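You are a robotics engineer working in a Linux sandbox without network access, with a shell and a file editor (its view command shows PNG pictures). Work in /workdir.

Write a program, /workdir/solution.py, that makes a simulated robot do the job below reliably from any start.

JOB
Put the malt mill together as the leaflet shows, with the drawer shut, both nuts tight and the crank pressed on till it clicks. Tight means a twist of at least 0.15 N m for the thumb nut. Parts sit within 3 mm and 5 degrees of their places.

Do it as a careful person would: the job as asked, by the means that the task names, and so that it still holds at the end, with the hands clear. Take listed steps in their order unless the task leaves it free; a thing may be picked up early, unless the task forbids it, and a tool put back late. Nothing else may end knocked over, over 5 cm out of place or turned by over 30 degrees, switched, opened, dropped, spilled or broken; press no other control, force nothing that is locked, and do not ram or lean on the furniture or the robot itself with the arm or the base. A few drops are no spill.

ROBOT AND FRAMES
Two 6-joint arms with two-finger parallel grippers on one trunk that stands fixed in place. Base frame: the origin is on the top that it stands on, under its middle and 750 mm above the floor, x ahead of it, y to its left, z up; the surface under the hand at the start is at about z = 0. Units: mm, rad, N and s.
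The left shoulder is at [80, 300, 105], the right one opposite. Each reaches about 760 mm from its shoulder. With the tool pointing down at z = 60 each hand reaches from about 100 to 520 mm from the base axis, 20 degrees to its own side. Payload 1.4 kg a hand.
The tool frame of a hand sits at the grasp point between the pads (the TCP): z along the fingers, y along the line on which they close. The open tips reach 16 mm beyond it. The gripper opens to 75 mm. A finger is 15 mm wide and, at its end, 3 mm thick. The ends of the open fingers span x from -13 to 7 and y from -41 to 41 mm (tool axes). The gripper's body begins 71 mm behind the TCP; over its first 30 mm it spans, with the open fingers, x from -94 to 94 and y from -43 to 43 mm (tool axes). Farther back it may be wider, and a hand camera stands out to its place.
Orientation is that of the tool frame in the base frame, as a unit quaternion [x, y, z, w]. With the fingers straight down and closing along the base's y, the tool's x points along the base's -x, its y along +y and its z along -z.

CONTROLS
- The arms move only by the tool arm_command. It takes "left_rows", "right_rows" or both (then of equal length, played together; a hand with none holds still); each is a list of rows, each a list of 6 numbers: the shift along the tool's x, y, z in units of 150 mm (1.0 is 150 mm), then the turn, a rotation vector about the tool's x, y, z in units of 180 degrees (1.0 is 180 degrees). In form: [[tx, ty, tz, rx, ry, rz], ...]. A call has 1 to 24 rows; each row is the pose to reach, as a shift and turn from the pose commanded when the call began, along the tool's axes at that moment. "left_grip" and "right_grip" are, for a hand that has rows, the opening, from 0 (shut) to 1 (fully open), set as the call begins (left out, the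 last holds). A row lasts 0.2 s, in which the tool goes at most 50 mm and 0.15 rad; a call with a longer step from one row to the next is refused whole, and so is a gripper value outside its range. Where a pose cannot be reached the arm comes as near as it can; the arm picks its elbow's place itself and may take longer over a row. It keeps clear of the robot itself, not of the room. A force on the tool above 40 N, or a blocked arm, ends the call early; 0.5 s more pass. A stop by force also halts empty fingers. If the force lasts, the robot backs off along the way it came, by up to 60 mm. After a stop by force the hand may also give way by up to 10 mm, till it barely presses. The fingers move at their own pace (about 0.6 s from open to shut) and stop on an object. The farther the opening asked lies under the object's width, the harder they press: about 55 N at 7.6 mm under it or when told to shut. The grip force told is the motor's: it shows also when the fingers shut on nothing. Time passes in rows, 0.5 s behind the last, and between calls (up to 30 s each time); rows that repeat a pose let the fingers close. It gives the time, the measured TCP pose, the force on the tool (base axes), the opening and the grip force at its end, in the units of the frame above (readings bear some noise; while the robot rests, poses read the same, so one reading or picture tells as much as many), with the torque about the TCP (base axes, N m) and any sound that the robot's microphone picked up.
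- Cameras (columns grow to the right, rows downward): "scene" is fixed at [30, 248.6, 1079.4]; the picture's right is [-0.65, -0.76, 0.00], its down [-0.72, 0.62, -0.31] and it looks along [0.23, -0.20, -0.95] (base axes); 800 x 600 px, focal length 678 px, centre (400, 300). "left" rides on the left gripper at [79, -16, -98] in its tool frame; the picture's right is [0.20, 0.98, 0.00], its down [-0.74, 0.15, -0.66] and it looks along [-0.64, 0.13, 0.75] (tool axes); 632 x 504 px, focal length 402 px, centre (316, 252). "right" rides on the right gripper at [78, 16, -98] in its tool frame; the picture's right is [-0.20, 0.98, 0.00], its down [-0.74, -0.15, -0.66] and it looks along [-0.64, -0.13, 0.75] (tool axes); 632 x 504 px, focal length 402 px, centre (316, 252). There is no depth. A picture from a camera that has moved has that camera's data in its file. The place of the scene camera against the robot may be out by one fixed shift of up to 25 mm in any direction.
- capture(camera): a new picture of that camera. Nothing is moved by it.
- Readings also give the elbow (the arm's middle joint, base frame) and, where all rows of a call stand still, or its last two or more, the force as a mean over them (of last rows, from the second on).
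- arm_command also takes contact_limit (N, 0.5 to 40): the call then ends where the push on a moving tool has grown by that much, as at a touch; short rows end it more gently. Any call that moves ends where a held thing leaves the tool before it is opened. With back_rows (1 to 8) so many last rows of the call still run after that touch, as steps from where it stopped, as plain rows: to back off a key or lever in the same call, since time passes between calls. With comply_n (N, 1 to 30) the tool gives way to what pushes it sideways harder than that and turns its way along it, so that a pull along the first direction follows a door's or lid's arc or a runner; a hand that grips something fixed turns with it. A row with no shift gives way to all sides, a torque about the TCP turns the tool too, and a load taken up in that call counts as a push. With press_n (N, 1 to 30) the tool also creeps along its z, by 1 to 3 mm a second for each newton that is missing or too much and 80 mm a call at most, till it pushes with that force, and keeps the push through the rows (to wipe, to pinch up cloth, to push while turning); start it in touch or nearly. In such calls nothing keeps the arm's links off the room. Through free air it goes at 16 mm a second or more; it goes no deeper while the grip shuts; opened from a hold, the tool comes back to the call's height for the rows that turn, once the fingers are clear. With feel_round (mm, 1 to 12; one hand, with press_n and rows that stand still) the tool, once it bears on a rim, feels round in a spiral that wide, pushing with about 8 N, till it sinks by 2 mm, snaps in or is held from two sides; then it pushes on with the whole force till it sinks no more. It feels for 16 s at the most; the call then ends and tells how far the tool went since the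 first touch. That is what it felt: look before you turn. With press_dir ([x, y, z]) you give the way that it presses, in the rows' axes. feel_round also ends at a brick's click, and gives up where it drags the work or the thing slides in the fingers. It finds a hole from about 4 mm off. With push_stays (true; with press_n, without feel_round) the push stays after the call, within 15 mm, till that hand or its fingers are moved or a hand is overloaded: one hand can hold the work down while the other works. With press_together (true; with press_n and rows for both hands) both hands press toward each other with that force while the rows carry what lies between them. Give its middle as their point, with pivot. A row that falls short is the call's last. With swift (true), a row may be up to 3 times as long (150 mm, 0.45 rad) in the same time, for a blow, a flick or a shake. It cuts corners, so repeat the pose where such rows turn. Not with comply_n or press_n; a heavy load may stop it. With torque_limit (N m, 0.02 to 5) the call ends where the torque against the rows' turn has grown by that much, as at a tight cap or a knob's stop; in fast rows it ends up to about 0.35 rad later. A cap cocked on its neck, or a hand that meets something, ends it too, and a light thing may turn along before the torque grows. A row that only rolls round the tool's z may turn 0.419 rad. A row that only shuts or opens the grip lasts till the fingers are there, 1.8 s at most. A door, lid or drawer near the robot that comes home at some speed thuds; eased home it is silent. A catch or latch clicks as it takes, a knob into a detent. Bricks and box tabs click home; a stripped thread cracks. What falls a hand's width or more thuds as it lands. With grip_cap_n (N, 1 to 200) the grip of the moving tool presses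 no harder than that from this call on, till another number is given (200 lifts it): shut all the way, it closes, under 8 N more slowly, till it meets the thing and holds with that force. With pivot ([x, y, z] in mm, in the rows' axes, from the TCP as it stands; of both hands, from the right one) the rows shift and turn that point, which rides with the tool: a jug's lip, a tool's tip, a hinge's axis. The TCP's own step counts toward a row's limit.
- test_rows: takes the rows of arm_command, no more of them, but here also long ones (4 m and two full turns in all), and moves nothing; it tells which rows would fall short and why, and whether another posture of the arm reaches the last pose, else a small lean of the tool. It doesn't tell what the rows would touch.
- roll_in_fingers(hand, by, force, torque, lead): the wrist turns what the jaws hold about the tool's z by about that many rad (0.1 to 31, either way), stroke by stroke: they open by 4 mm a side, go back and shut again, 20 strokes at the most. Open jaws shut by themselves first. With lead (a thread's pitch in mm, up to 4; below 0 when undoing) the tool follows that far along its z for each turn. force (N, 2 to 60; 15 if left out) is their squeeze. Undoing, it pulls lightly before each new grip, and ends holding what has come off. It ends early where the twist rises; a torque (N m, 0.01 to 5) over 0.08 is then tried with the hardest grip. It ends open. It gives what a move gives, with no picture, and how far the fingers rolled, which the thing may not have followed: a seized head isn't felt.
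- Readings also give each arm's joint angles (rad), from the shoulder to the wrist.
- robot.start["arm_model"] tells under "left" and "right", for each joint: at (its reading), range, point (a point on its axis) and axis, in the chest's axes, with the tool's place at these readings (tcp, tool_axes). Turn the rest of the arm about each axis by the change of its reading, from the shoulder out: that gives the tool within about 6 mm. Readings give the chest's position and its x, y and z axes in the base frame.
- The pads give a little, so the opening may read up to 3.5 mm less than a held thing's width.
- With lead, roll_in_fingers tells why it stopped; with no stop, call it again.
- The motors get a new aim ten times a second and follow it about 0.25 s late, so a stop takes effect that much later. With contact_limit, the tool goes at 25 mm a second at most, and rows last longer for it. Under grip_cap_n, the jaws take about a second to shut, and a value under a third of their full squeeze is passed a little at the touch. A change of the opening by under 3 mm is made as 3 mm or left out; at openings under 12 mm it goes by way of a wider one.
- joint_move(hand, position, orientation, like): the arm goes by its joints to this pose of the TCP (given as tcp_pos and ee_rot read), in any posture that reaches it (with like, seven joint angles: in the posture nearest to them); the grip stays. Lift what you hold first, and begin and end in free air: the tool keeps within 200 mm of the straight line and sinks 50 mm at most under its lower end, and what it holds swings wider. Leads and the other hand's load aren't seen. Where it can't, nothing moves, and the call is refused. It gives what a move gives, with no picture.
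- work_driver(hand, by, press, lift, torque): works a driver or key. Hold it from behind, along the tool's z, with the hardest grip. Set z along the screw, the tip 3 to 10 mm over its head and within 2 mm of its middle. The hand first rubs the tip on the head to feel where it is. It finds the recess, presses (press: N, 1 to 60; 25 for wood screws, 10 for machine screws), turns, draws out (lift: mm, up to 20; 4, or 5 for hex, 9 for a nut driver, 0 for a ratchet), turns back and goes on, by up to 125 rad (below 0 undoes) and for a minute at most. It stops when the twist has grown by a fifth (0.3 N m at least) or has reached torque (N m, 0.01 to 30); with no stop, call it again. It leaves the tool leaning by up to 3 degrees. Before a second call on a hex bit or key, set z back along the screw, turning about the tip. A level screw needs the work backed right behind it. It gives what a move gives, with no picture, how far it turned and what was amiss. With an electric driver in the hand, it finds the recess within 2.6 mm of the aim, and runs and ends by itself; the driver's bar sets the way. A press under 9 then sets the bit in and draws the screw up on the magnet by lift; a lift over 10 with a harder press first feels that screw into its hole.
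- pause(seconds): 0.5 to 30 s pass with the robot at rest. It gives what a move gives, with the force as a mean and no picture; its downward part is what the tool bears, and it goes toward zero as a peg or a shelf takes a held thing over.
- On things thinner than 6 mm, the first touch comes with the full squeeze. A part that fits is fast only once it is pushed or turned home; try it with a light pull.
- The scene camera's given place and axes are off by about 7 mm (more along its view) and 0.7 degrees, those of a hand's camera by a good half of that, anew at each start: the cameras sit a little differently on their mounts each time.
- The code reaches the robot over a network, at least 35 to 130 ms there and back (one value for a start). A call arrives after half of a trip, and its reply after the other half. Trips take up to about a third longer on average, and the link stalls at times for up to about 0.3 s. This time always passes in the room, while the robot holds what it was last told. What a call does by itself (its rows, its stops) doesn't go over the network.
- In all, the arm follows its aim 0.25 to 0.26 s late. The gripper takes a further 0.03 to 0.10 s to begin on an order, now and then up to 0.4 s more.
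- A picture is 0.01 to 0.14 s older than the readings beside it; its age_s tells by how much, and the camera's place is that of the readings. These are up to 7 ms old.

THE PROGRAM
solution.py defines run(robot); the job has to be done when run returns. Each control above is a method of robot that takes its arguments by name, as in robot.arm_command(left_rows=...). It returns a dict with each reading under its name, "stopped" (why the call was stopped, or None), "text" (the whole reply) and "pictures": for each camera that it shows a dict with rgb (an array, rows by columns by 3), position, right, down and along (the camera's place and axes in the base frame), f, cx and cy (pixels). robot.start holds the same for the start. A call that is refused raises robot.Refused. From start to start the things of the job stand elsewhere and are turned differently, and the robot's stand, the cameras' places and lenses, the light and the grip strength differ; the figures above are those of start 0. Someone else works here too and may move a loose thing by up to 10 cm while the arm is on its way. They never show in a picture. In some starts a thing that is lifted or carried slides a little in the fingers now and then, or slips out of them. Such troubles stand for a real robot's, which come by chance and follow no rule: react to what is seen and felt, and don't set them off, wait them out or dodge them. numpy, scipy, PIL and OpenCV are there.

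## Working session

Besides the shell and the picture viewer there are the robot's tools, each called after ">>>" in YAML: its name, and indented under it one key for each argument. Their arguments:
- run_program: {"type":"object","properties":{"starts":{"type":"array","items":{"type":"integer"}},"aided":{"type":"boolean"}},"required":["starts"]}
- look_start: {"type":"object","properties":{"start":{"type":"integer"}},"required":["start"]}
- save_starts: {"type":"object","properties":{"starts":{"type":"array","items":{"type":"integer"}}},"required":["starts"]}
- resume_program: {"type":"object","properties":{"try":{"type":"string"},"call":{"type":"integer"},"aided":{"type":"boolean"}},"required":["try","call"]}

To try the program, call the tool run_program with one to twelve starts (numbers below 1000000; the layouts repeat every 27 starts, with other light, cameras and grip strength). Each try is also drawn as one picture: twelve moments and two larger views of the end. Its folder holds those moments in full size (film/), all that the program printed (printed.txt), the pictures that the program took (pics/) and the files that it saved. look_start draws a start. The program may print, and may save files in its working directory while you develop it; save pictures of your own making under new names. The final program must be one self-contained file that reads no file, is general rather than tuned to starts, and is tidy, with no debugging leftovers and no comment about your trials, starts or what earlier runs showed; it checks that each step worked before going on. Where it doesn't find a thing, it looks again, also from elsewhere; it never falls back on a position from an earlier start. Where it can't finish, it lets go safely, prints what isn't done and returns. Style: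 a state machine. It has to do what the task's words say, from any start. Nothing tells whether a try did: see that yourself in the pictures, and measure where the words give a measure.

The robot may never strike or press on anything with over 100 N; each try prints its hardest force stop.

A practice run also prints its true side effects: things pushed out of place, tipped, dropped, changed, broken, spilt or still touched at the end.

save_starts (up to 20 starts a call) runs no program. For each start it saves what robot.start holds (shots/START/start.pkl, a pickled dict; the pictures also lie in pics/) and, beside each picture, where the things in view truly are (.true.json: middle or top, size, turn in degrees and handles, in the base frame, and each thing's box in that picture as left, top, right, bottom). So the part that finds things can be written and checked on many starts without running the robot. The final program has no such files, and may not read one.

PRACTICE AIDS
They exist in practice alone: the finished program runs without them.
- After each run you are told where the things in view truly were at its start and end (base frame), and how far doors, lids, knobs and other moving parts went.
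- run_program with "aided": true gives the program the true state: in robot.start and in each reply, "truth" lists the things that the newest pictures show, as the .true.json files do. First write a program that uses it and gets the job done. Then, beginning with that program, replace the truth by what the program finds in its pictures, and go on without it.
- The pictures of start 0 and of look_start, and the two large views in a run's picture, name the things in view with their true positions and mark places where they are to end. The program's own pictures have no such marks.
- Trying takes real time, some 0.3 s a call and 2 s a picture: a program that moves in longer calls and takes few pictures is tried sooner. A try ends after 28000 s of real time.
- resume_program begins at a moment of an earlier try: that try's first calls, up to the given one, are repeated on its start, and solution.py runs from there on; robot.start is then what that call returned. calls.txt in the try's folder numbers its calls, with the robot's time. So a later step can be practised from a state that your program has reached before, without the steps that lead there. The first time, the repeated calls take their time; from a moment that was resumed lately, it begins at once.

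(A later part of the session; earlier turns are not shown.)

>>> run_program:
  starts: [4]
  aided: true

```text
start 4: the program crashed; ended at 1 s after 4 calls; force stops 0; side effects: none; picture: runs/004_start4/film.png
truly, at the start (base frame, mm): malt mill frame middle [286.0, -31.0, 77.0], turned -97.0 degrees; short roller middle [251.0, -263.0, 30.0], turned -92.0 degrees; drive roller middle [272.0, -328.0, 30.0], turned -92.0 degrees; bearing cap middle [370.0, -248.0, 24.0], turned -107.0 degrees; bearing cap middle [444.0, -167.0, 24.0], turned -94.0 degrees; mill hopper middle [434.0, 213.0, 80.0], turned -81.0 degrees; hopper lid middle [417.0, 433.0, 31.0], turned -166.0 degrees; grist drawer middle [266.0, 233.0, 36.0], turned -81.0 degrees; thumb nut middle [454.0, -214.0, 16.0], turned 73.0 degrees; thumb nut middle [332.0, -180.0, 16.0], turned -139.0 degrees; mill crank middle [424.0, -346.0, 19.0], turned -2.0 degrees; hopper board middle [343.0, 275.0, 9.0], turned -81.0 degrees; roller board middle [336.0, -273.0, 20.0], turned -92.0 degrees; malt mill leaflet middle [651.0, 11.0, 133.0], turned -88.0 degrees
truly, at the end (base frame, mm): malt mill frame middle [286.0, -31.0, 77.0], turned -97.0 degrees; short roller middle [251.0, -263.0, 30.0], turned -92.0 degrees; drive roller middle [272.0, -328.0, 30.0], turned -92.0 degrees; bearing cap middle [370.0, -248.0, 24.0], turned -107.0 degrees; bearing cap middle [444.0, -167.0, 24.0], turned -94.0 degrees; mill hopper middle [434.0, 213.0, 80.0], turned -81.0 degrees; hopper lid middle [417.0, 433.0, 31.0], turned -166.0 degrees; grist drawer middle [266.0, 233.0, 36.0], turned -81.0 degrees; thumb nut middle [454.0, -214.0, 16.0], turned 73.0 degrees; thumb nut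 middle [332.0, -180.0, 16.0], turned -139.0 degrees; mill crank middle [424.0, -346.0, 19.0], turned -2.0 degrees; hopper board middle [343.0, 275.0, 9.0], turned -81.0 degrees; roller board middle [336.0, -273.0, 20.0], turned -92.0 degrees; malt mill leaflet middle [651.0, 11.0, 133.0], turned -88.0 degrees
aw': -97.0, 'tilt': 0, 'foot_top_z': [0.0, 154.0]}, {'name': 'short roller', 'centre': [251.0, -263.0, 30.0], 'size': [32.0, 32.0, 118.0], 'yaw': -92.0, 'tilt': 90, 'foot_top_z': [11.0, 48.0]}, {'name': 'drive roller', 'centre': [272.0, -328.0, 30.0], 'size': [32.0, 32.0, 164.0], 'yaw': -92.0, 'tilt': 90, 'foot_top_z': [11.0, 48.0]}, {'name': 'bearing cap', 'centre': [370.0, -248.0, 24.0], 'size': [22.0, 88.0, 32.0], 'yaw': -107.0, 'tilt': 0, 'foot_top_z': [8.0, 40.0]}, {'name': 'bearing cap', 'centre': [444.0, -167.0, 24.0], 'size': [22.0, 88.0, 32.0], 'yaw': -94.0, 'tilt': 0, 'foot_top_z': [8.0, 40.0]}, {'name': 'mill hopper', 'centre': [434.0, 213.0, 80.0], 'size': [120.0, 120.0, 143.0], 'yaw': -81.0, 'tilt': 0, 'foot_top_z': [8.0, 151.0]}, {'name': 'hopper lid', 'centre': [417.0, 433.0, 31.0], 'size': [126.0, 126.0, 38.0], 'yaw': -166.0, 'tilt': 12, 'foot_top_z': [-2.0, 64.0]}, {'name': 'grist drawer', 'centre': [266.0, 233.0, 36.0], 'size': [150.0, 138.0, 55.0], 'yaw': -81.0, 'tilt': 0, 'foot_top_z': [8.0, 63.0]}, {'name': 'thumb nut', 'centre': [454.0, -214.0, 16.0], 'size': [22.0, 21.0, 15.0], 'yaw': 73.0, 'tilt': 0, 'foot_top_z': [8.0, 23.0]}, {'name': 'thumb nut', 'centre': [332.0, -180.0, 16.0], 'size': [22.0, 21.0, 15.0], 'yaw': -139.0, 'tilt': 0, 'foot_top_z': [8.0, 23.0]}, {'name': 'mill crank', 'centre': [424.0, -346.0, 19.0], 'size': [95.0, 22.0, 78.0], 'yaw': -2.0, 'tilt': 90, 'foot_top_z': [8.0, 30.0]}, {'name': 'hopper board', 'centre': [343.0, 275.0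, 9.0], 'size': [300.0, 300.0, 17.0], 'yaw': -81.0, 'tilt': 0, 'foot_top_z': [0.0, 17.0]}, {'name': 'roller board', 'centre': [336.0, -273.0, 20.0], 'size': [240.0, 300.0, 40.0], 'yaw': -92.0, 'tilt': 0, 'foot_top_z': [0.0, 40.0]}, {'name': 'malt mill leaflet', 'centre': [651.0, 11.0, 133.0], 'size': [420.0, 193.0, 265.0], 'yaw': -88.0, 'tilt': 0, 'foot_top_z': [0.0, 265.0]}], 'pictures': {}}
Traceback (most recent call last):
  File "solution.py", line 15, in run
    r=robot.joint_move(hand='right',position=[350,-200,300],orientation=[0,1,0,0])
Refused: it found no way there; nothing moved
```

```bash
cd /workdir; ls -R runs/004_start4; cut -c1-700 runs/004_start4/printed.txt; cat runs/004_start4/calls.txt
```

```text
runs/004_start4:
calls.txt
film
film.png
pics
printed.txt
solution.py

runs/004_start4/film:
00_0s.png
01_0s.png
02_0s.png
03_0s.png
04_0s.png
05_0s.png
06_1s.png
07_1s.png
08_1s.png
09_1s.png
10_1s.png
11_1s.png

runs/004_start4/pics:
000_left.json
000_left.png
000_right.json
000_right.png
000_scene.json
000_scene.png
002_right.json
002_right.png
/workdir/runs/004_start4 3.13.15 (main, Aug  5 2026, 12:25:43) [GCC 15.3.0] 2 True ['Refused', 'start']
dict_keys(['stopped', 'text', 't', 'left_tcp_pos', 'left_ee_rot', 'left_contact_force', 'left_ft_torque', 'left_gripper_width', 'left_grasp_force', 'left_joint angles', 'left_elbow', 'right_tcp_pos', 'right_ee_rot', 'right_contact_force', 'right_ft_torque', 'right_gripper_width', 'right_grasp_force', 'right_joint angles', 'right_elbow', 'chest position', 'chest axes', 'truth', 'pictures', 'arm_model'])
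0.5886330604553223 t: 0.8
left_tcp_pos: [308.3, 297.3, 131.3]
left_ee_rot: [-0.001, 1.0, -0.003, 0.003]
left_contact_force: [0.6, 0.8, -0.2]
left_ft_torque: [-0.03, -0.02, 0.01]
left_gripper_width: 74.9
left_grasp_force: 0.0
left_joint angles: [0.005, 0.07, 0.0, 1.726, 1.337, 1.564, 0.007]
left_elbow: [99.0, 300.1, 368.1]
right_tcp_pos: [399.7, -297.2, 154.2]
right_ee_rot: [0.002, 1.0, 0.002, 0.003]
right_contact_force: [-3.4, 0.6, -1.3]
right_ft_torque: [0.0, -0.03, 0.01]
right_gripper_width: 74.9
right_grasp_force: 0.0
right_joint angles: [0.005, 0.452, 0.0, 1.15, 1.532, 1.567, 0.009]
right_elbow: [195.1, -299.3, 343.0]
right hand out of reach, approached as far as the arm can: row 1 (row 1: joint 4 at its end (1 is at the shoulder); short by 7.0 mm and 0.0 rad)
right joints allow a turn about the tool's z of: [2.094, -2.094]
chest position: [-0.0, 0.1, 105.0]
chest axes: [[1.0, 0.0, 0.0], [0.0, 1.0, 0.0], [0.0, 0.0, 1.0]] dict_keys(['stopped', 'text', 't', 'left_tcp_pos', 'left_ee_rot', 'left_contact_force', 'left_ft_torque', 'left_gripper_width', 'left_grasp_force', 'left_joint angles', 'left_elbow', 'right_tcp_pos', 'right_ee_rot', 'right_contact_force', 'right_ft_torque', 'right_gripper_width', 'right_grasp_force', 'right_joint angles', 'right_elbow', 'right hand out of reach, approached as far as the arm can', "right joints allow a turn about the tool's z of", 'chest position', 'chest axes', 'truth', 'pictures']) dict_keys([])
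0.5108611583709717 taken dict_keys(['stopped', 'text', 'taken', 'truth', 'pictures']) dict_keys(['right'])
[{'name': 'malt mill frame', 'centre': [286.0, -31.0, 77.0], 'size': [170.0, 120.0, 154.0], 'yaw': -97.0, 'tilt': 0, 'foot_top_z': [0.0, 154.0]}, {'name': 'short roller', 'centre': [251.0, -263.0, 30.0], 'size': [32.0, 32.0, 118.0], 'yaw': -92.0, 'tilt': 90, 'foot_top_z': [11.0, 48.0]}, {'name': 'drive roller', 'centre': [272.0, -328.0, 30.0], 'size': [32.0, 32.0, 164.0], 'yaw': -92.0, 'tilt': 90, 'foot_top_z': [11.0, 48.0]}, {'name': 'bearing cap', 'centre': [370.0, -248.0, 24.0], 'size': [22.0, 88.0, 32.0], 'yaw': -107.0, 'tilt': 0, 'foot_top_z': [8.0, 40.0]}, {'name': 'bearing cap', 'centre': [444.0, -167.0, 24.0], 'size': [22.0, 88.0, 32.0], 'yaw': -94.0, 'tilt': 0, 'foot_top_z': [8.0, 4
{'stopped': None, 'text': 'right hand would fall short: row 1, 2, 3 (row 1: joint 4 at its end (1 is at the shoulder); short by 29.0 mm and 0.0 rad; no clear posture reaches the last pose from here)', 'right hand would fall short': 'row 1, 2, 3 (row 1: joint 4 at its end (1 is at the shoulder); short by 29.0 mm and 0.0 rad; no clear posture reaches the last pose from here)', 'truth': [{'name': 'malt mill frame', 'centre': [286.0, -31.0, 77.0], 'size': [170.0, 120.0, 154.0], 'yaw': -97.0, 'tilt': 0, 'foot_top_z': [0.0, 154.0]}, {'name': 'short roller', 'centre': [251.0, -263.0, 30.0], 'size': [32.0, 32.0, 118.0], 'yaw': -92.0, 'tilt': 90, 'foot_top_z': [11.0, 48.0]}, {'name': 'drive roller', 
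Traceback (most recent call last):
  File "solution.py", line 15, in run
    r=robot.joint_move(hand='right',position=[350,-200,300],orientation=[0,1,0,0])
Refused: it found no way there; nothing moved
1 0.8 s arm_command
2 0.8 s capture
3 0.9 s test_rows
```

```bash
cd /workdir; cat > dev/kin0.py <<'E'
import pickle, numpy as np
from scipy.spatial.transform import Rotation as Rot
np.set_printoptions(precision=3,suppress=True,linewidth=150)
def zero(m):
    idx=[0,1,3,4,5,6]
    P=[np.array(m['point'][i],float) for i in idx]; A=[np.array(m['axis'][i],float)/np.linalg.norm(m['axis'][i]) for i in idx]
    q=[m['at'][i] for i in idx]
    tcp=np.array(m['tcp']); R=np.array(m['tool_axes']).T
    for j in range(6):
        Q=Rot.from_rotvec(-A[j]*q[j]).as_matrix()
        for k in range(j+1,6):
            P[k]=P[j]+Q@(P[k]-P[j]); A[k]=Q@A[k]
        tcp=P[j]+Q@(tcp-P[j]); R=Q@R
    return np.array(P),np.array(A),tcp,R
for s in (0,17,23):
  d=pickle.load(open(f'shots/{s}/start.pkl','rb'))
  for h in ('left','right'):
    P,A,t,R=zero(d['arm_model'][h]); print(s,h);print(np.hstack([P,A]));print(t);print(R)
E
python3 dev/kin0.py
```

```text
0 left
[[ 60.    300.    -40.9     0.      0.     -1.   ]
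 [ 80.    299.942  -0.      0.      1.      0.   ]
 [ 80.014 299.976 264.001   0.      1.      0.   ]
 [ 20.01  300.002 509.      0.      1.      0.   ]
 [-19.451 299.986 582.921  -1.      0.     -0.   ]
 [ 19.97  264.609 582.907   0.      1.     -0.   ]]
[ 64.046 133.632 582.959]
[[ 1.  0. -0.]
 [ 0.  0. -1.]
 [-0.  1.  0.]]
0 right
[[  60.    -300.     -40.9      0.       0.       1.   ]
 [  80.    -299.977    0.      -0.       1.       0.   ]
 [  79.99  -300.009  263.979   -0.       1.      -0.   ]
 [  19.933 -299.991  509.043   -0.       1.       0.   ]
 [ -19.535 -300.046  583.054    1.       0.       0.   ]
 [  19.985 -264.756  582.969   -0.       1.       0.   ]]
[  63.987 -133.753  583.031]
[[ 1.  0. -0.]
 [ 0.  0.  1.]
 [ 0. -1.  0.]]
17 left
[[ 60.    300.    -40.9     0.      0.     -1.   ]
 [ 80.    299.984   0.      0.      1.      0.   ]
 [ 79.95  299.949 264.028   0.      1.      0.   ]
 [ 19.92  300.003 509.077   0.      1.     -0.   ]
 [-19.584 299.97  583.136  -1.      0.      0.   ]
 [ 19.957 264.727 583.197  -0.      1.      0.   ]]
[ 63.977 133.696 583.16 ]
[[ 1. -0.  0.]
 [ 0. -0. -1.]
 [ 0.  1. -0.]]
17 right
[[  60.    -300.     -40.9      0.       0.       1.   ]
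 [  79.962 -299.961    0.      -0.       1.       0.   ]
 [  79.994 -299.942  264.06    -0.       1.       0.   ]
 [  20.089 -299.956  509.058   -0.       1.       0.   ]
 [ -19.489 -299.982  583.023    1.       0.      -0.   ]
 [  20.06  -264.645  582.991   -0.       1.      -0.   ]]
[  64.1   -133.683  582.999]
[[ 1.  0. -0.]
 [-0. -0.  1.]
 [ 0. -1. -0.]]
23 left
[[ 60.    300.    -40.9     0.      0.     -1.   ]
 [ 80.042 299.993  -0.     -0.      1.      0.   ]
 [ 79.993 299.924 264.01   -0.      1.     -0.   ]
 [ 20.008 299.947 509.009  -0.      1.      0.   ]
 [-19.463 300.048 582.951  -1.      0.     -0.   ]
 [ 20.017 264.691 582.874  -0.      1.     -0.   ]]
[ 64.051 133.701 582.942]
[[ 1. -0.  0.]
 [ 0.  0. -1.]
 [ 0.  1.  0.]]
23 right
[[  60.    -300.     -40.9      0.       0.       1.   ]
 [  80.    -299.991    0.       0.       1.       0.   ]
 [  79.987 -299.99   264.063    0.       1.      -0.   ]
 [  20.01  -300.016  509.081    0.       1.      -0.   ]
 [ -19.433 -299.994  583.119    1.      -0.      -0.   ]
 [  20.088 -264.729  583.11     0.       1.      -0.   ]]
[  64.037 -133.676  583.089]
[[ 1. -0.  0.]
 [-0. -0.  1.]
 [-0. -1. -0.]]
```

```bash
cd /workdir; cat > dev/base.py <<'E'
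import numpy as np, pickle, os, sys, time, cv2
from scipy.spatial.transform import Rotation as Rot
np.set_printoptions(precision=2,suppress=True,linewidth=170)
def rx(a): c,s=np.cos(a),np.sin(a); return np.array([[1,0,0],[0,c,-s],[0,s,c]])
def ry(a): c,s=np.cos(a),np.sin(a); return np.array([[c,0,s],[0,1,0],[-s,0,c]])
def rz(a): c,s=np.cos(a),np.sin(a); return np.array([[c,-s,0],[s,c,0],[0,0,1]])
def pose(R=np.eye(3),p=(0,0,0)):
    T=np.eye(4); T[:3,:3]=R; T[:3,3]=p; return T
def inv(T): return pose(T[:3,:3].T,-T[:3,:3].T@T[:3,3])
def rotvec(R): return Rot.from_matrix(R).as_rotvec()
def expm(v): return Rot.from_rotvec(v).as_matrix()
SIDE={'left':1,'right':-1}
LO=np.array([-2.583,-1.536,0.035,-1.536,0.035,-2.059]); HI=np.array([3.019,2.059,3.054,1.536,3.107,2.059])
def fk(h,q):
    s=-SIDE[h]
    T=pose(rz(s*q[0]),(60,-300*s,105))@pose(ry(q[1]),(20,0,0))@pose(ry(q[2]),(0,0,264))@pose(ry(q[3]),(-60,0,245))
    return T@pose(rx(s*(q[4]-np.pi/2))@rz(s*q[5]),(0,0,74))@pose(p=(44,0,166.3))
def ik(h,T):
    s=-SIDE[h]
    W=(T@[-44,0,-166.3,1])[:3]-[60,-300*s,105]
    yaw=np.arctan2(W[1],W[0])
    M=rz(-yaw)@T[:3,:3]
    a=-np.arcsin(np.clip(M[1,2],-1,1)); pitch=np.arctan2(M[0,2],M[2,2])
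    if pitch<-1: pitch+=2*np.pi
    roll=np.arctan2(M[1,0],M[1,1])
    x=np.hypot(W[0],W[1])-20-74*np.sin(pitch); z=W[2]-74*np.cos(pitch)
    L2=np.hypot(60,245); off=np.arctan2(60,245)
    c=(x*x+z*z-264**2-L2**2)/(2*264*L2)
    if abs(c)>1: return None
    e=np.arccos(c); q2=np.arctan2(x,z)-np.arctan2(L2*np.sin(e),264+L2*np.cos(e)); q3=e+off
    return np.array([s*yaw,q2,q3,pitch-q2-q3,s*a+np.pi/2,s*roll])
def margin(q): return -9 if q is None else min((q-LO).min(),(HI-q).min())
def cam_pose(p): return pose(np.array([p['right'],p['down'],p['along']]).T,p['position'])
def meas(r,h): return pose(Rot.from_quat(r[h+'_ee_rot']).as_matrix(),r[h+'_tcp_pos'])
def joints(r,h): return np.array(r[h+'_joint angles'])[[0,1,3,4,5,6]]
def mount(h):
    s=SIDE[h]; R=np.array([[0.2*s,0.98,0],[-0.74,0.15*s,-0.66],[-0.64,0.13*s,0.75]]).T
    u,_,v=np.linalg.svd(R); return pose(u@v,(78.5,-16*s,-98))
DOWN=ry(np.pi)
class Arm:
    def __init__(s,robot,h):
        s.robot=robot; s.h=h; s.r=robot.start; s.cmd=meas(s.r,h); s.log=[]
    def rows(s,Ts,**kw):
        for i in range(0,len(Ts),24):
            rows=[]
            for T in Ts[i:i+24]:
                D=inv(s.cmd)@T; rows.append([float(v) for v in np.r_[D[:3,3]/150,rotvec(D[:3,:3])/np.pi]])
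            k=dict(kw); k[s.h+'_rows']=rows
            if 'grip' in k: k[s.h+'_grip']=k.pop('grip')
            s.r=s.robot.arm_command(**k); s.cmd=T
            extra={a:b for a,b in s.r.items() if a not in s.robot.start and 'joints allow' not in a}
            if s.r['stopped'] or extra: print('  !',s.r['stopped'],extra)
            if s.r['stopped']: s.cmd=meas(s.r,s.h); break
        return s.r
    def line(s,T,step=35,ang=0.12,hold=1,**kw):
        A=s.cmd; v=rotvec(A[:3,:3].T@T[:3,:3]); d=T[:3,3]-A[:3,3]
        n=int(max(1,np.ceil(np.linalg.norm(d)/step),np.ceil(np.linalg.norm(v)/ang)))
        return s.rows([pose(A[:3,:3]@expm(v*k/n),A[:3,3]+d*k/n) for k in range(1,n+1)]+[T]*hold,**kw)
    def jmove(s,qs,hold=2,**kw):
        q0=ik(s.h,s.cmd); Ts=[]; last=s.cmd
        for q1 in qs:
            fine=[fk(s.h,q0+(q1-q0)*u) for u in np.linspace(0,1,200)]
            for T in fine:
                D=inv(last)@T
                if np.linalg.norm(D[:3,3])>35 or np.linalg.norm(rotvec(D[:3,:3]))>0.12: Ts.append(T); last=T
            q0=q1; Ts.append(fine[-1]); last=fine[-1]
        return s.rows(Ts+[Ts[-1]]*hold,**kw)
    def grip(s,w,**kw): return s.rows([s.cmd]*4,grip=w/75,**kw)
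    def err(s):
        M=meas(s.r,s.h); return np.r_[M[:3,3]-s.cmd[:3,3],np.degrees(rotvec(M[:3,:3]@s.cmd[:3,:3].T))]
    def snap(s,tag=''):
        c=s.robot.capture(camera=s.h); p=c['pictures'][s.h]
        s.log.append(dict(tag=tag,hand=s.h,pic=p,r={k:v for k,v in s.r.items() if k not in('pictures','truth')},truth=c.get('truth'),cmd=s.cmd))
        return p
def look_q(h,eye,target,px=(316,130),near=None):
    """Joint angles that put the camera at eye with target at pixel px."""
    eye=np.array(eye,float); d=np.array(target,float)-eye; d/=np.linalg.norm(d)
    c=np.array([(px[0]-316)/401.5,(px[1]-252)/401.5,1]); c/=np.linalg.norm(c)
    R0=Rot.align_vectors([d],[c])[0].as_matrix(); best=(-1e9,None)
    for a in np.arange(0,6.28,0.05):
        T=pose(expm(d*a)@R0,eye)@inv(mount(h)); q=ik(h,T); m=margin(q)
        if m>0.05:
            sc=min(m,0.4)*100+T[2,3]*0.5
            if sc>best[0]: best=(sc,q)
    return best[1]
E
cat > dev/ws.py <<'E'
from base import *
d=pickle.load(open('../shots/17/start.pkl','rb'))
for h in SIDE:
    print(fk(h,joints(d,h))-meas(d,h), ik(h,meas(d,h))-joints(d,h))
for s in range(8):
  d=pickle.load(open(f'../shots/{s}/start.pkl','rb'))
  for h in SIDE:
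    M=inv(meas(d,h))@cam_pose(d['pictures'][h]); print(h,M[:3,3],np.degrees(rotvec(mount(h)[:3,:3].T@M[:3,:3])))
print('min outward tilt (deg) by radius (TCP from J1) and z, roll 0')
print('    ',*[f'{r:4d}' for r in range(100,640,40)])
for z in range(0,361,20):
    row=[]
    for r in range(100,640,40):
        ok=[t for t in range(-40,100) if margin(ik('right',pose(ry(np.pi-np.radians(t)),(60+r,-300,z))))>0]
        row.append(f'{ok[0]:4d}' if ok else '   .')
    print(f'{z:4d}',*row)
E
cd dev; python3 ws.py
```

```text
[[ 0.    0.    0.    0.22]
 [ 0.    0.    0.    0.36]
 [-0.    0.   -0.   -0.03]
 [ 0.    0.    0.    0.  ]] [ 0. -0.  0.  0. -0.  0.]
[[-0.   -0.    0.    0.46]
 [-0.    0.   -0.   -0.27]
 [-0.   -0.    0.    0.2 ]
 [ 0.    0.    0.    0.  ]] [-0. -0.  0.  0. -0.  0.]
left [ 78.7  -16.42 -97.9 ] [ 0.04  0.12 -0.1 ]
right [ 78.02  15.97 -98.35] [ 0.07 -0.25  0.08]
left [ 79.17 -16.67 -97.5 ] [ 0.01  0.14 -0.11]
right [ 78.88  15.47 -98.54] [ 0.11 -0.12  0.25]
left [ 78.6  -16.22 -97.79] [ 0.08  0.   -0.18]
right [ 79.11  15.79 -98.41] [ 0.06 -0.23  0.02]
left [ 78.64 -16.13 -97.76] [ 0.12  0.16 -0.12]
right [ 78.99  16.97 -98.43] [ 0.13 -0.08  0.13]
left [ 78.15 -16.13 -97.48] [ 0.12  0.22 -0.23]
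right [ 77.67  17.18 -98.64] [ 0.2  -0.05  0.1 ]
left [ 78.57 -16.51 -97.55] [ 0.09  0.16 -0.23]
right [ 78.19  15.82 -98.45] [ 0.1  -0.24  0.05]
left [ 78.78 -16.17 -97.68] [ 0.04  0.18 -0.17]
right [ 79.21  16.62 -98.71] [ 0.03 -0.04  0.16]
left [ 78.58 -16.07 -97.88] [ 0.15  0.24 -0.14]
right [ 77.92  17.04 -98.39] [ 0.01 -0.15  0.12]
min outward tilt (deg) by radius (TCP from J1) and z, roll 0
      100  140  180  220  260  300  340  380  420  460  500  540  580  620
   0  -40  -40  -40  -40  -39  -31  -25  -18  -10   -2    7   16   25   34
  20  -40  -40  -40  -40  -35  -29  -22  -15   -8   -1    8   18   27   36
  40  -40  -40  -40  -38  -32  -25  -19  -13   -6    1   10   19   28   37
  60  -40  -40  -40  -34  -28  -22  -16  -10   -4    3   12   21   30   38
  80  -40  -39  -34  -28  -23  -18  -13   -7   -1    6   14   23   31   40
 100  -32  -30  -27  -23  -19  -14   -9   -4    2    8   16   25   33   42
 120  -18  -20  -19  -17  -14  -10   -6   -1    5   11   18   27   35   44
 140   -5  -11  -12  -11   -9   -6   -2    2    8   14   21   29   38   46
 160    6   -2   -5   -5   -4   -1    2    6   11   17   24   32   40   48
 180   15    6    2    0    1    3    6   10   14   20   27   35   43   51
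 200   22   13    8    6    6    7   10   13   17   23   30   38   45   53
 220   29   19   14   12   11   12   14   17   21   26   33   41   48   56
 240   34   25   20   17   16   16   18   21   24   30   36   44   51   58
 260   39   30   25   22   20   21   22   24   28   33   40   47   54   61
 280   43   35   30   26   25   25   26   28   32   37   43   50   57   64
 300   47   40   34   31   29   29   30   32   36   41   47   53   60   67
 320    .   44   39   36   34   33   34   36   40   45   51   57   63   70
 340    .   48   43   40   38   37   38   40   44   49   55   60   67   74
 360    .   52   47   44   42   42   42   44   48   53   58   64   70   77
```

```bash
cd /workdir; cat > solution.py <<'E'
import sys; sys.path.insert(0,'/workdir/dev')
from base import *
def run(robot):
    R=Arm(robot,'right'); L=Arm(robot,'left')
    up=lambda h:ik(h,pose(ry(np.pi-0.7),(330,300*SIDE[h],280)))
    R.line(pose(ry(np.pi-0.7),(330,-300,280)),hold=3); print(R.err())
    L.line(pose(ry(np.pi-0.7),(330,300,280)),hold=3); print(L.err())
    def tour(A,views):
        for tag,eye,tg in views:
            q=look_q(A.h,eye,tg)
            if q is None: print(tag,'no'); continue
            T=fk(A.h,q)
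            A.jmove([up(A.h),q] if tag[0]=='*' else [q]); print(tag,T[:3,3],q,A.err()); A.snap(tag)
        A.jmove([up(A.h)])
    tour(R,[('leaf',(370,-30,370),(650,10,150)),('leaf2',(400,-60,330),(680,-90,190)),
      ('fr0',(200,-150,330),(286,-31,120)),('fr1',(150,-40,330),(286,-31,120)),('fr2',(250,-60,340),(286,-31,120)),('fr3',(270,-220,280),(286,-31,100)),
      ('*b0',(230,-300,230),(270,-300,20)),('b1',(340,-250,220),(400,-240,20)),('b2',(330,-330,170),(400,-340,20)),('b3',(330,-440,150),(370,-330,20))])
    tour(L,[('leaf3',(420,100,330),(680,90,190)),('h0',(330,200,360),(434,213,100)),('h1',(260,330,250),(434,213,80)),('d0',(170,250,260),(266,233,30)),('l0',(330,420,230),(417,433,30)),('*fr4',(220,140,280),(286,-31,90))])
    pickle.dump(R.log+L.log,open('log.pkl','wb'))
E
```

```text
(no output)
```

>>> run_program:
  starts: [4]
  aided: true

```text
start 4: the program ran to its end; ended at 92 s after 42 calls; force stops 0; side effects: none; picture: runs/005_start4/film.png
truly, at the start (base frame, mm): malt mill frame middle [286.0, -31.0, 77.0], turned -97.0 degrees; short roller middle [251.0, -263.0, 30.0], turned -92.0 degrees; drive roller middle [272.0, -328.0, 30.0], turned -92.0 degrees; bearing cap middle [370.0, -248.0, 24.0], turned -107.0 degrees; bearing cap middle [444.0, -167.0, 24.0], turned -94.0 degrees; mill hopper middle [434.0, 213.0, 80.0], turned -81.0 degrees; hopper lid middle [417.0, 433.0, 31.0], turned -166.0 degrees; grist drawer middle [266.0, 233.0, 36.0], turned -81.0 degrees; thumb nut middle [454.0, -214.0, 16.0], turned 73.0 degrees; thumb nut middle [332.0, -180.0, 16.0], turned -139.0 degrees; mill crank middle [424.0, -346.0, 19.0], turned -2.0 degrees; hopper board middle [343.0, 275.0, 9.0], turned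 -81.0 degrees; roller board middle [336.0, -273.0, 20.0], turned -92.0 degrees; malt mill leaflet middle [651.0, 11.0, 133.0], turned -88.0 degrees
truly, at the end (base frame, mm): malt mill frame middle [286.0, -31.0, 77.0], turned -97.0 degrees; short roller middle [251.0, -263.0, 30.0], turned -92.0 degrees; drive roller middle [272.0, -328.0, 30.0], turned -92.0 degrees; bearing cap middle [370.0, -248.0, 24.0], turned -107.0 degrees; bearing cap middle [444.0, -167.0, 24.0], turned -94.0 degrees; mill hopper middle [434.0, 213.0, 80.0], turned -81.0 degrees; grist drawer middle [266.0, 233.0, 36.0], turned -81.0 degrees; thumb nut middle [454.0, -214.0, 16.0], turned 73.0 degrees; thumb nut middle [332.0, -180.0, 16.0], turned -139.0 degrees; mill crank middle [424.0, -346.0, 19.0], turned -2.0 degrees; hopper board middle [343.0, 275.0, 9.0], turned -81.0 degrees; roller board middle [336.0, -273.0, 20.0], turned -92.0 degrees
orce': [0.16, -0.26, 0.15], 'right_mean force': [-0.79, -0.1, -1.11]}
fr2 [274.46 -76.58 216.92] [ 0.44 -0.2   1.83  1.17  1.12  1.7 ] [ 1.54 -1.02 -0.22 -0.35 -0.53  0.06]
  ! None {'left_mean force': [0.42, 0.1, 0.24], 'right_mean force': [0.44, -0.03, -0.13]}
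fr3 [ 258.68 -112.22  214.6 ] [ 0.89 -0.4   1.89  1.12  1.54 -1.35] [-1.58  0.32 -0.5   0.02  0.52 -0.32]
  ! None {'left_mean force': [0.22, 0.01, -0.13], 'right_mean force': [0.41, 0.52, 0.21]}
*b0 [ 232.84 -325.82  106.11] [-0.91 -0.49  2.45  1.18  1.01  1.09] [ 0.06 -1.08 -0.31 -0.52  0.28  0.36]
  ! None {'left_mean force': [0.14, 0.12, 0.12], 'right_mean force': [-1.9, -1.97, -0.28]}
b1 [ 375.54 -211.31  104.84] [ 0.61  0.24  1.77  1.13  2.03 -1.08] [-1.34  0.31  0.36  0.21  0.26 -0.48]
  ! None {'left_mean force': [0.37, 0.11, -0.17], 'right_mean force': [-2.33, 0.76, -1.04]}
b2 [ 403.21 -359.31   70.99] [-0.31  0.42  1.54  1.13  1.33  0.19] [ 0.59 -0.89  0.01 -0.45  0.06  0.16]
  ! None {'left_mean force': [0.28, 0.08, 0.06], 'right_mean force': [1.33, -0.74, 0.4]}
b3 [ 366.85 -340.36   81.17] [-0.16  0.11  1.87  1.11  1.26 -1.56] [-0.85 -0.44 -0.47 -0.07  0.24 -0.51]
  ! None {'left_mean force': [0.23, -0.11, -0.06], 'right_mean force': [-0.37, -0.21, -1.7]}
  ! None {'left_mean force': [-2.02, 0.38, -1.7], 'right_mean force': [-0.04, -0.84, -1.33]}
leaf3 [538.79 120.17 291.2 ] [0.25 0.5  0.74 1.08 1.41 0.75] [-0.19  2.53 -1.4   0.5  -0.45 -0.01]
  ! None {'left_mean force': [1.62, 0.16, 1.46], 'right_mean force': [0.38, -0.23, -0.92]}
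h0 [365.02 236.8  244.06] [-0.15 -0.25  1.78  1.14  1.15  1.57] [ 0.48  0.   -0.96  0.43  0.07 -0.16]
  ! None {'left_mean force': [-0.64, 0.55, -0.71], 'right_mean force': [0.02, 0.12, -0.44]}
h1 [352.95 261.4  198.27] [ 0.15 -0.18  1.72  1.14  1.44 -0.73] [-0.75 -0.6   0.13 -0.5   0.05  0.26]
  ! None {'left_mean force': [0.78, 0.31, 0.57], 'right_mean force': [0.05, -0.13, -0.38]}
d0 [227.9  272.63 149.74] [-0.46 -0.36  2.15  1.36  1.05  0.46] [ 0.2   1.07 -0.34  0.53 -0.09 -0.35]
  ! None {'left_mean force': [-2.47, 0.31, -0.89], 'right_mean force': [-0.2, -0.31, -0.08]}
l0 [398.72 402.17 125.2 ] [-0.02  0.24  1.65  1.12  1.94 -1.03] [-1.52 -0.47 -0.1  -0.56 -0.26  0.43]
  ! None {'left_mean force': [0.43, 0.77, -0.2], 'right_mean force': [0.07, -0.24, -0.34]}
*fr4 [236.5   36.46 209.09] [ 1.23 -0.1   1.69  1.12  1.86 -0.85] [-1.3   0.54 -0.09 -0.14  0.27  0.25]
  ! None {'left_mean force': [0.09, -0.06, -0.85], 'right_mean force': [0.08, -0.36, -0.15]}
```

```bash
cd /workdir; cat > dev/mont.py <<'E'
import sys,pickle,cv2,numpy as np
def mont(ims,cols,out,scale=1.0):
    ims=[cv2.resize(i,None,fx=scale,fy=scale,interpolation=cv2.INTER_CUBIC if scale>1 else cv2.INTER_AREA) for i in ims]
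    H=max(i.shape[0] for i in ims); W=max(i.shape[1] for i in ims)
    ims=[cv2.copyMakeBorder(i,0,H-i.shape[0],0,W-i.shape[1],cv2.BORDER_CONSTANT) for i in ims]
    while len(ims)%cols: ims.append(np.zeros_like(ims[0]))
    cv2.imwrite(out,np.vstack([np.hstack(ims[i:i+cols]) for i in range(0,len(ims),cols)]))
if __name__=='__main__':
    log=pickle.load(open(sys.argv[1]+'/log.pkl','rb')); cols=int(sys.argv[2]); sc=float(sys.argv[3]); tags=sys.argv[4:]
    ims=[]
    for i,e in enumerate(log):
        if not tags or e['tag'] in tags or str(i) in tags:
            im=np.ascontiguousarray(e['pic']['rgb'][:,:,::-1]); cv2.putText(im,f"{i} {e['tag']}",(5,495),0,0.6,(0,255,255),1); ims.append(im)
    mont(ims,cols,'/workdir/m0.png',sc)
E
python3 dev/mont.py runs/005_start4 2 1.3 leaf leaf2 leaf3
```

```text
(no output)
```

View /workdir/m0.png

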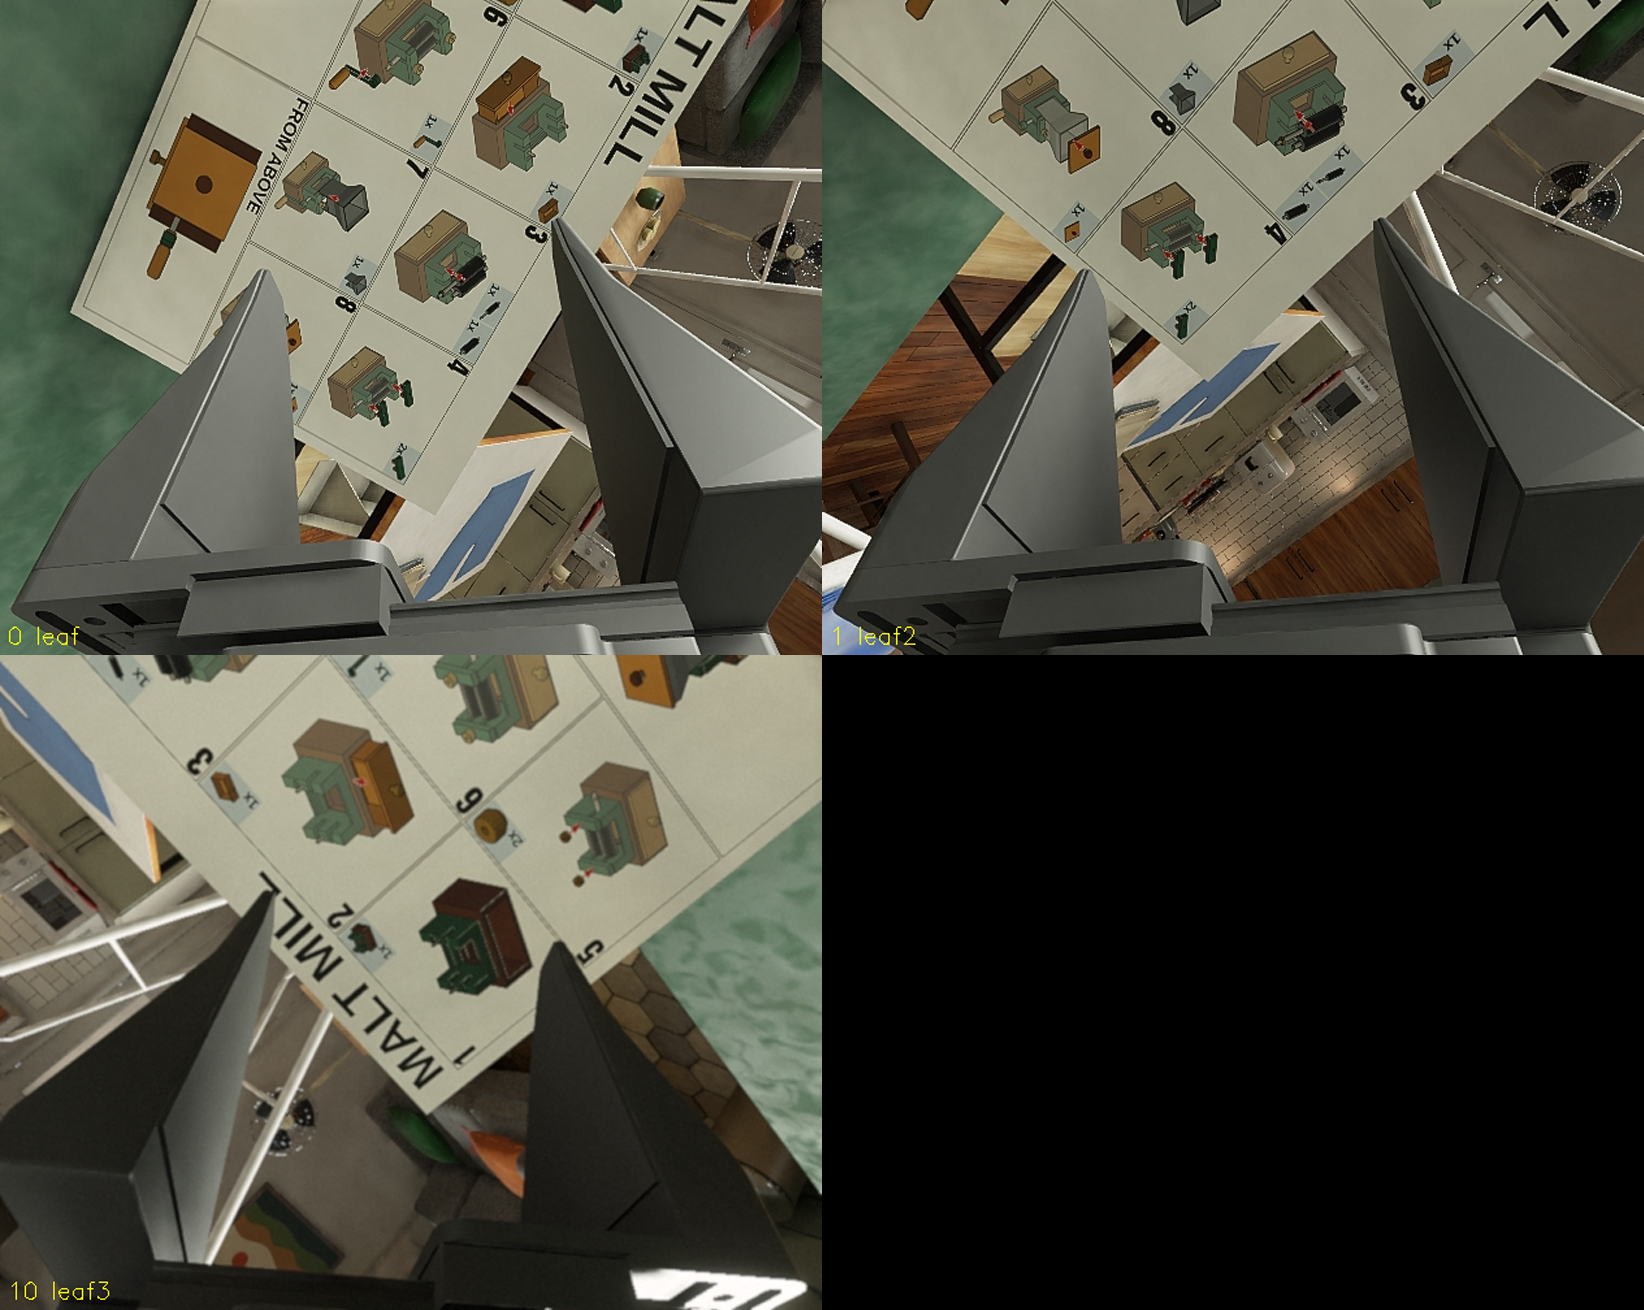

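```bash
cd /workdir; python3 dev/mont.py runs/005_start4 2 1.25 fr0 fr1 fr2 fr3 '*fr4' h0; cp m0.png m1.png;  python3 dev/mont.py runs/005_start4 2 1.25 '*b0' b1 b2 b3 h1 d0
```

```text
(no output)
```

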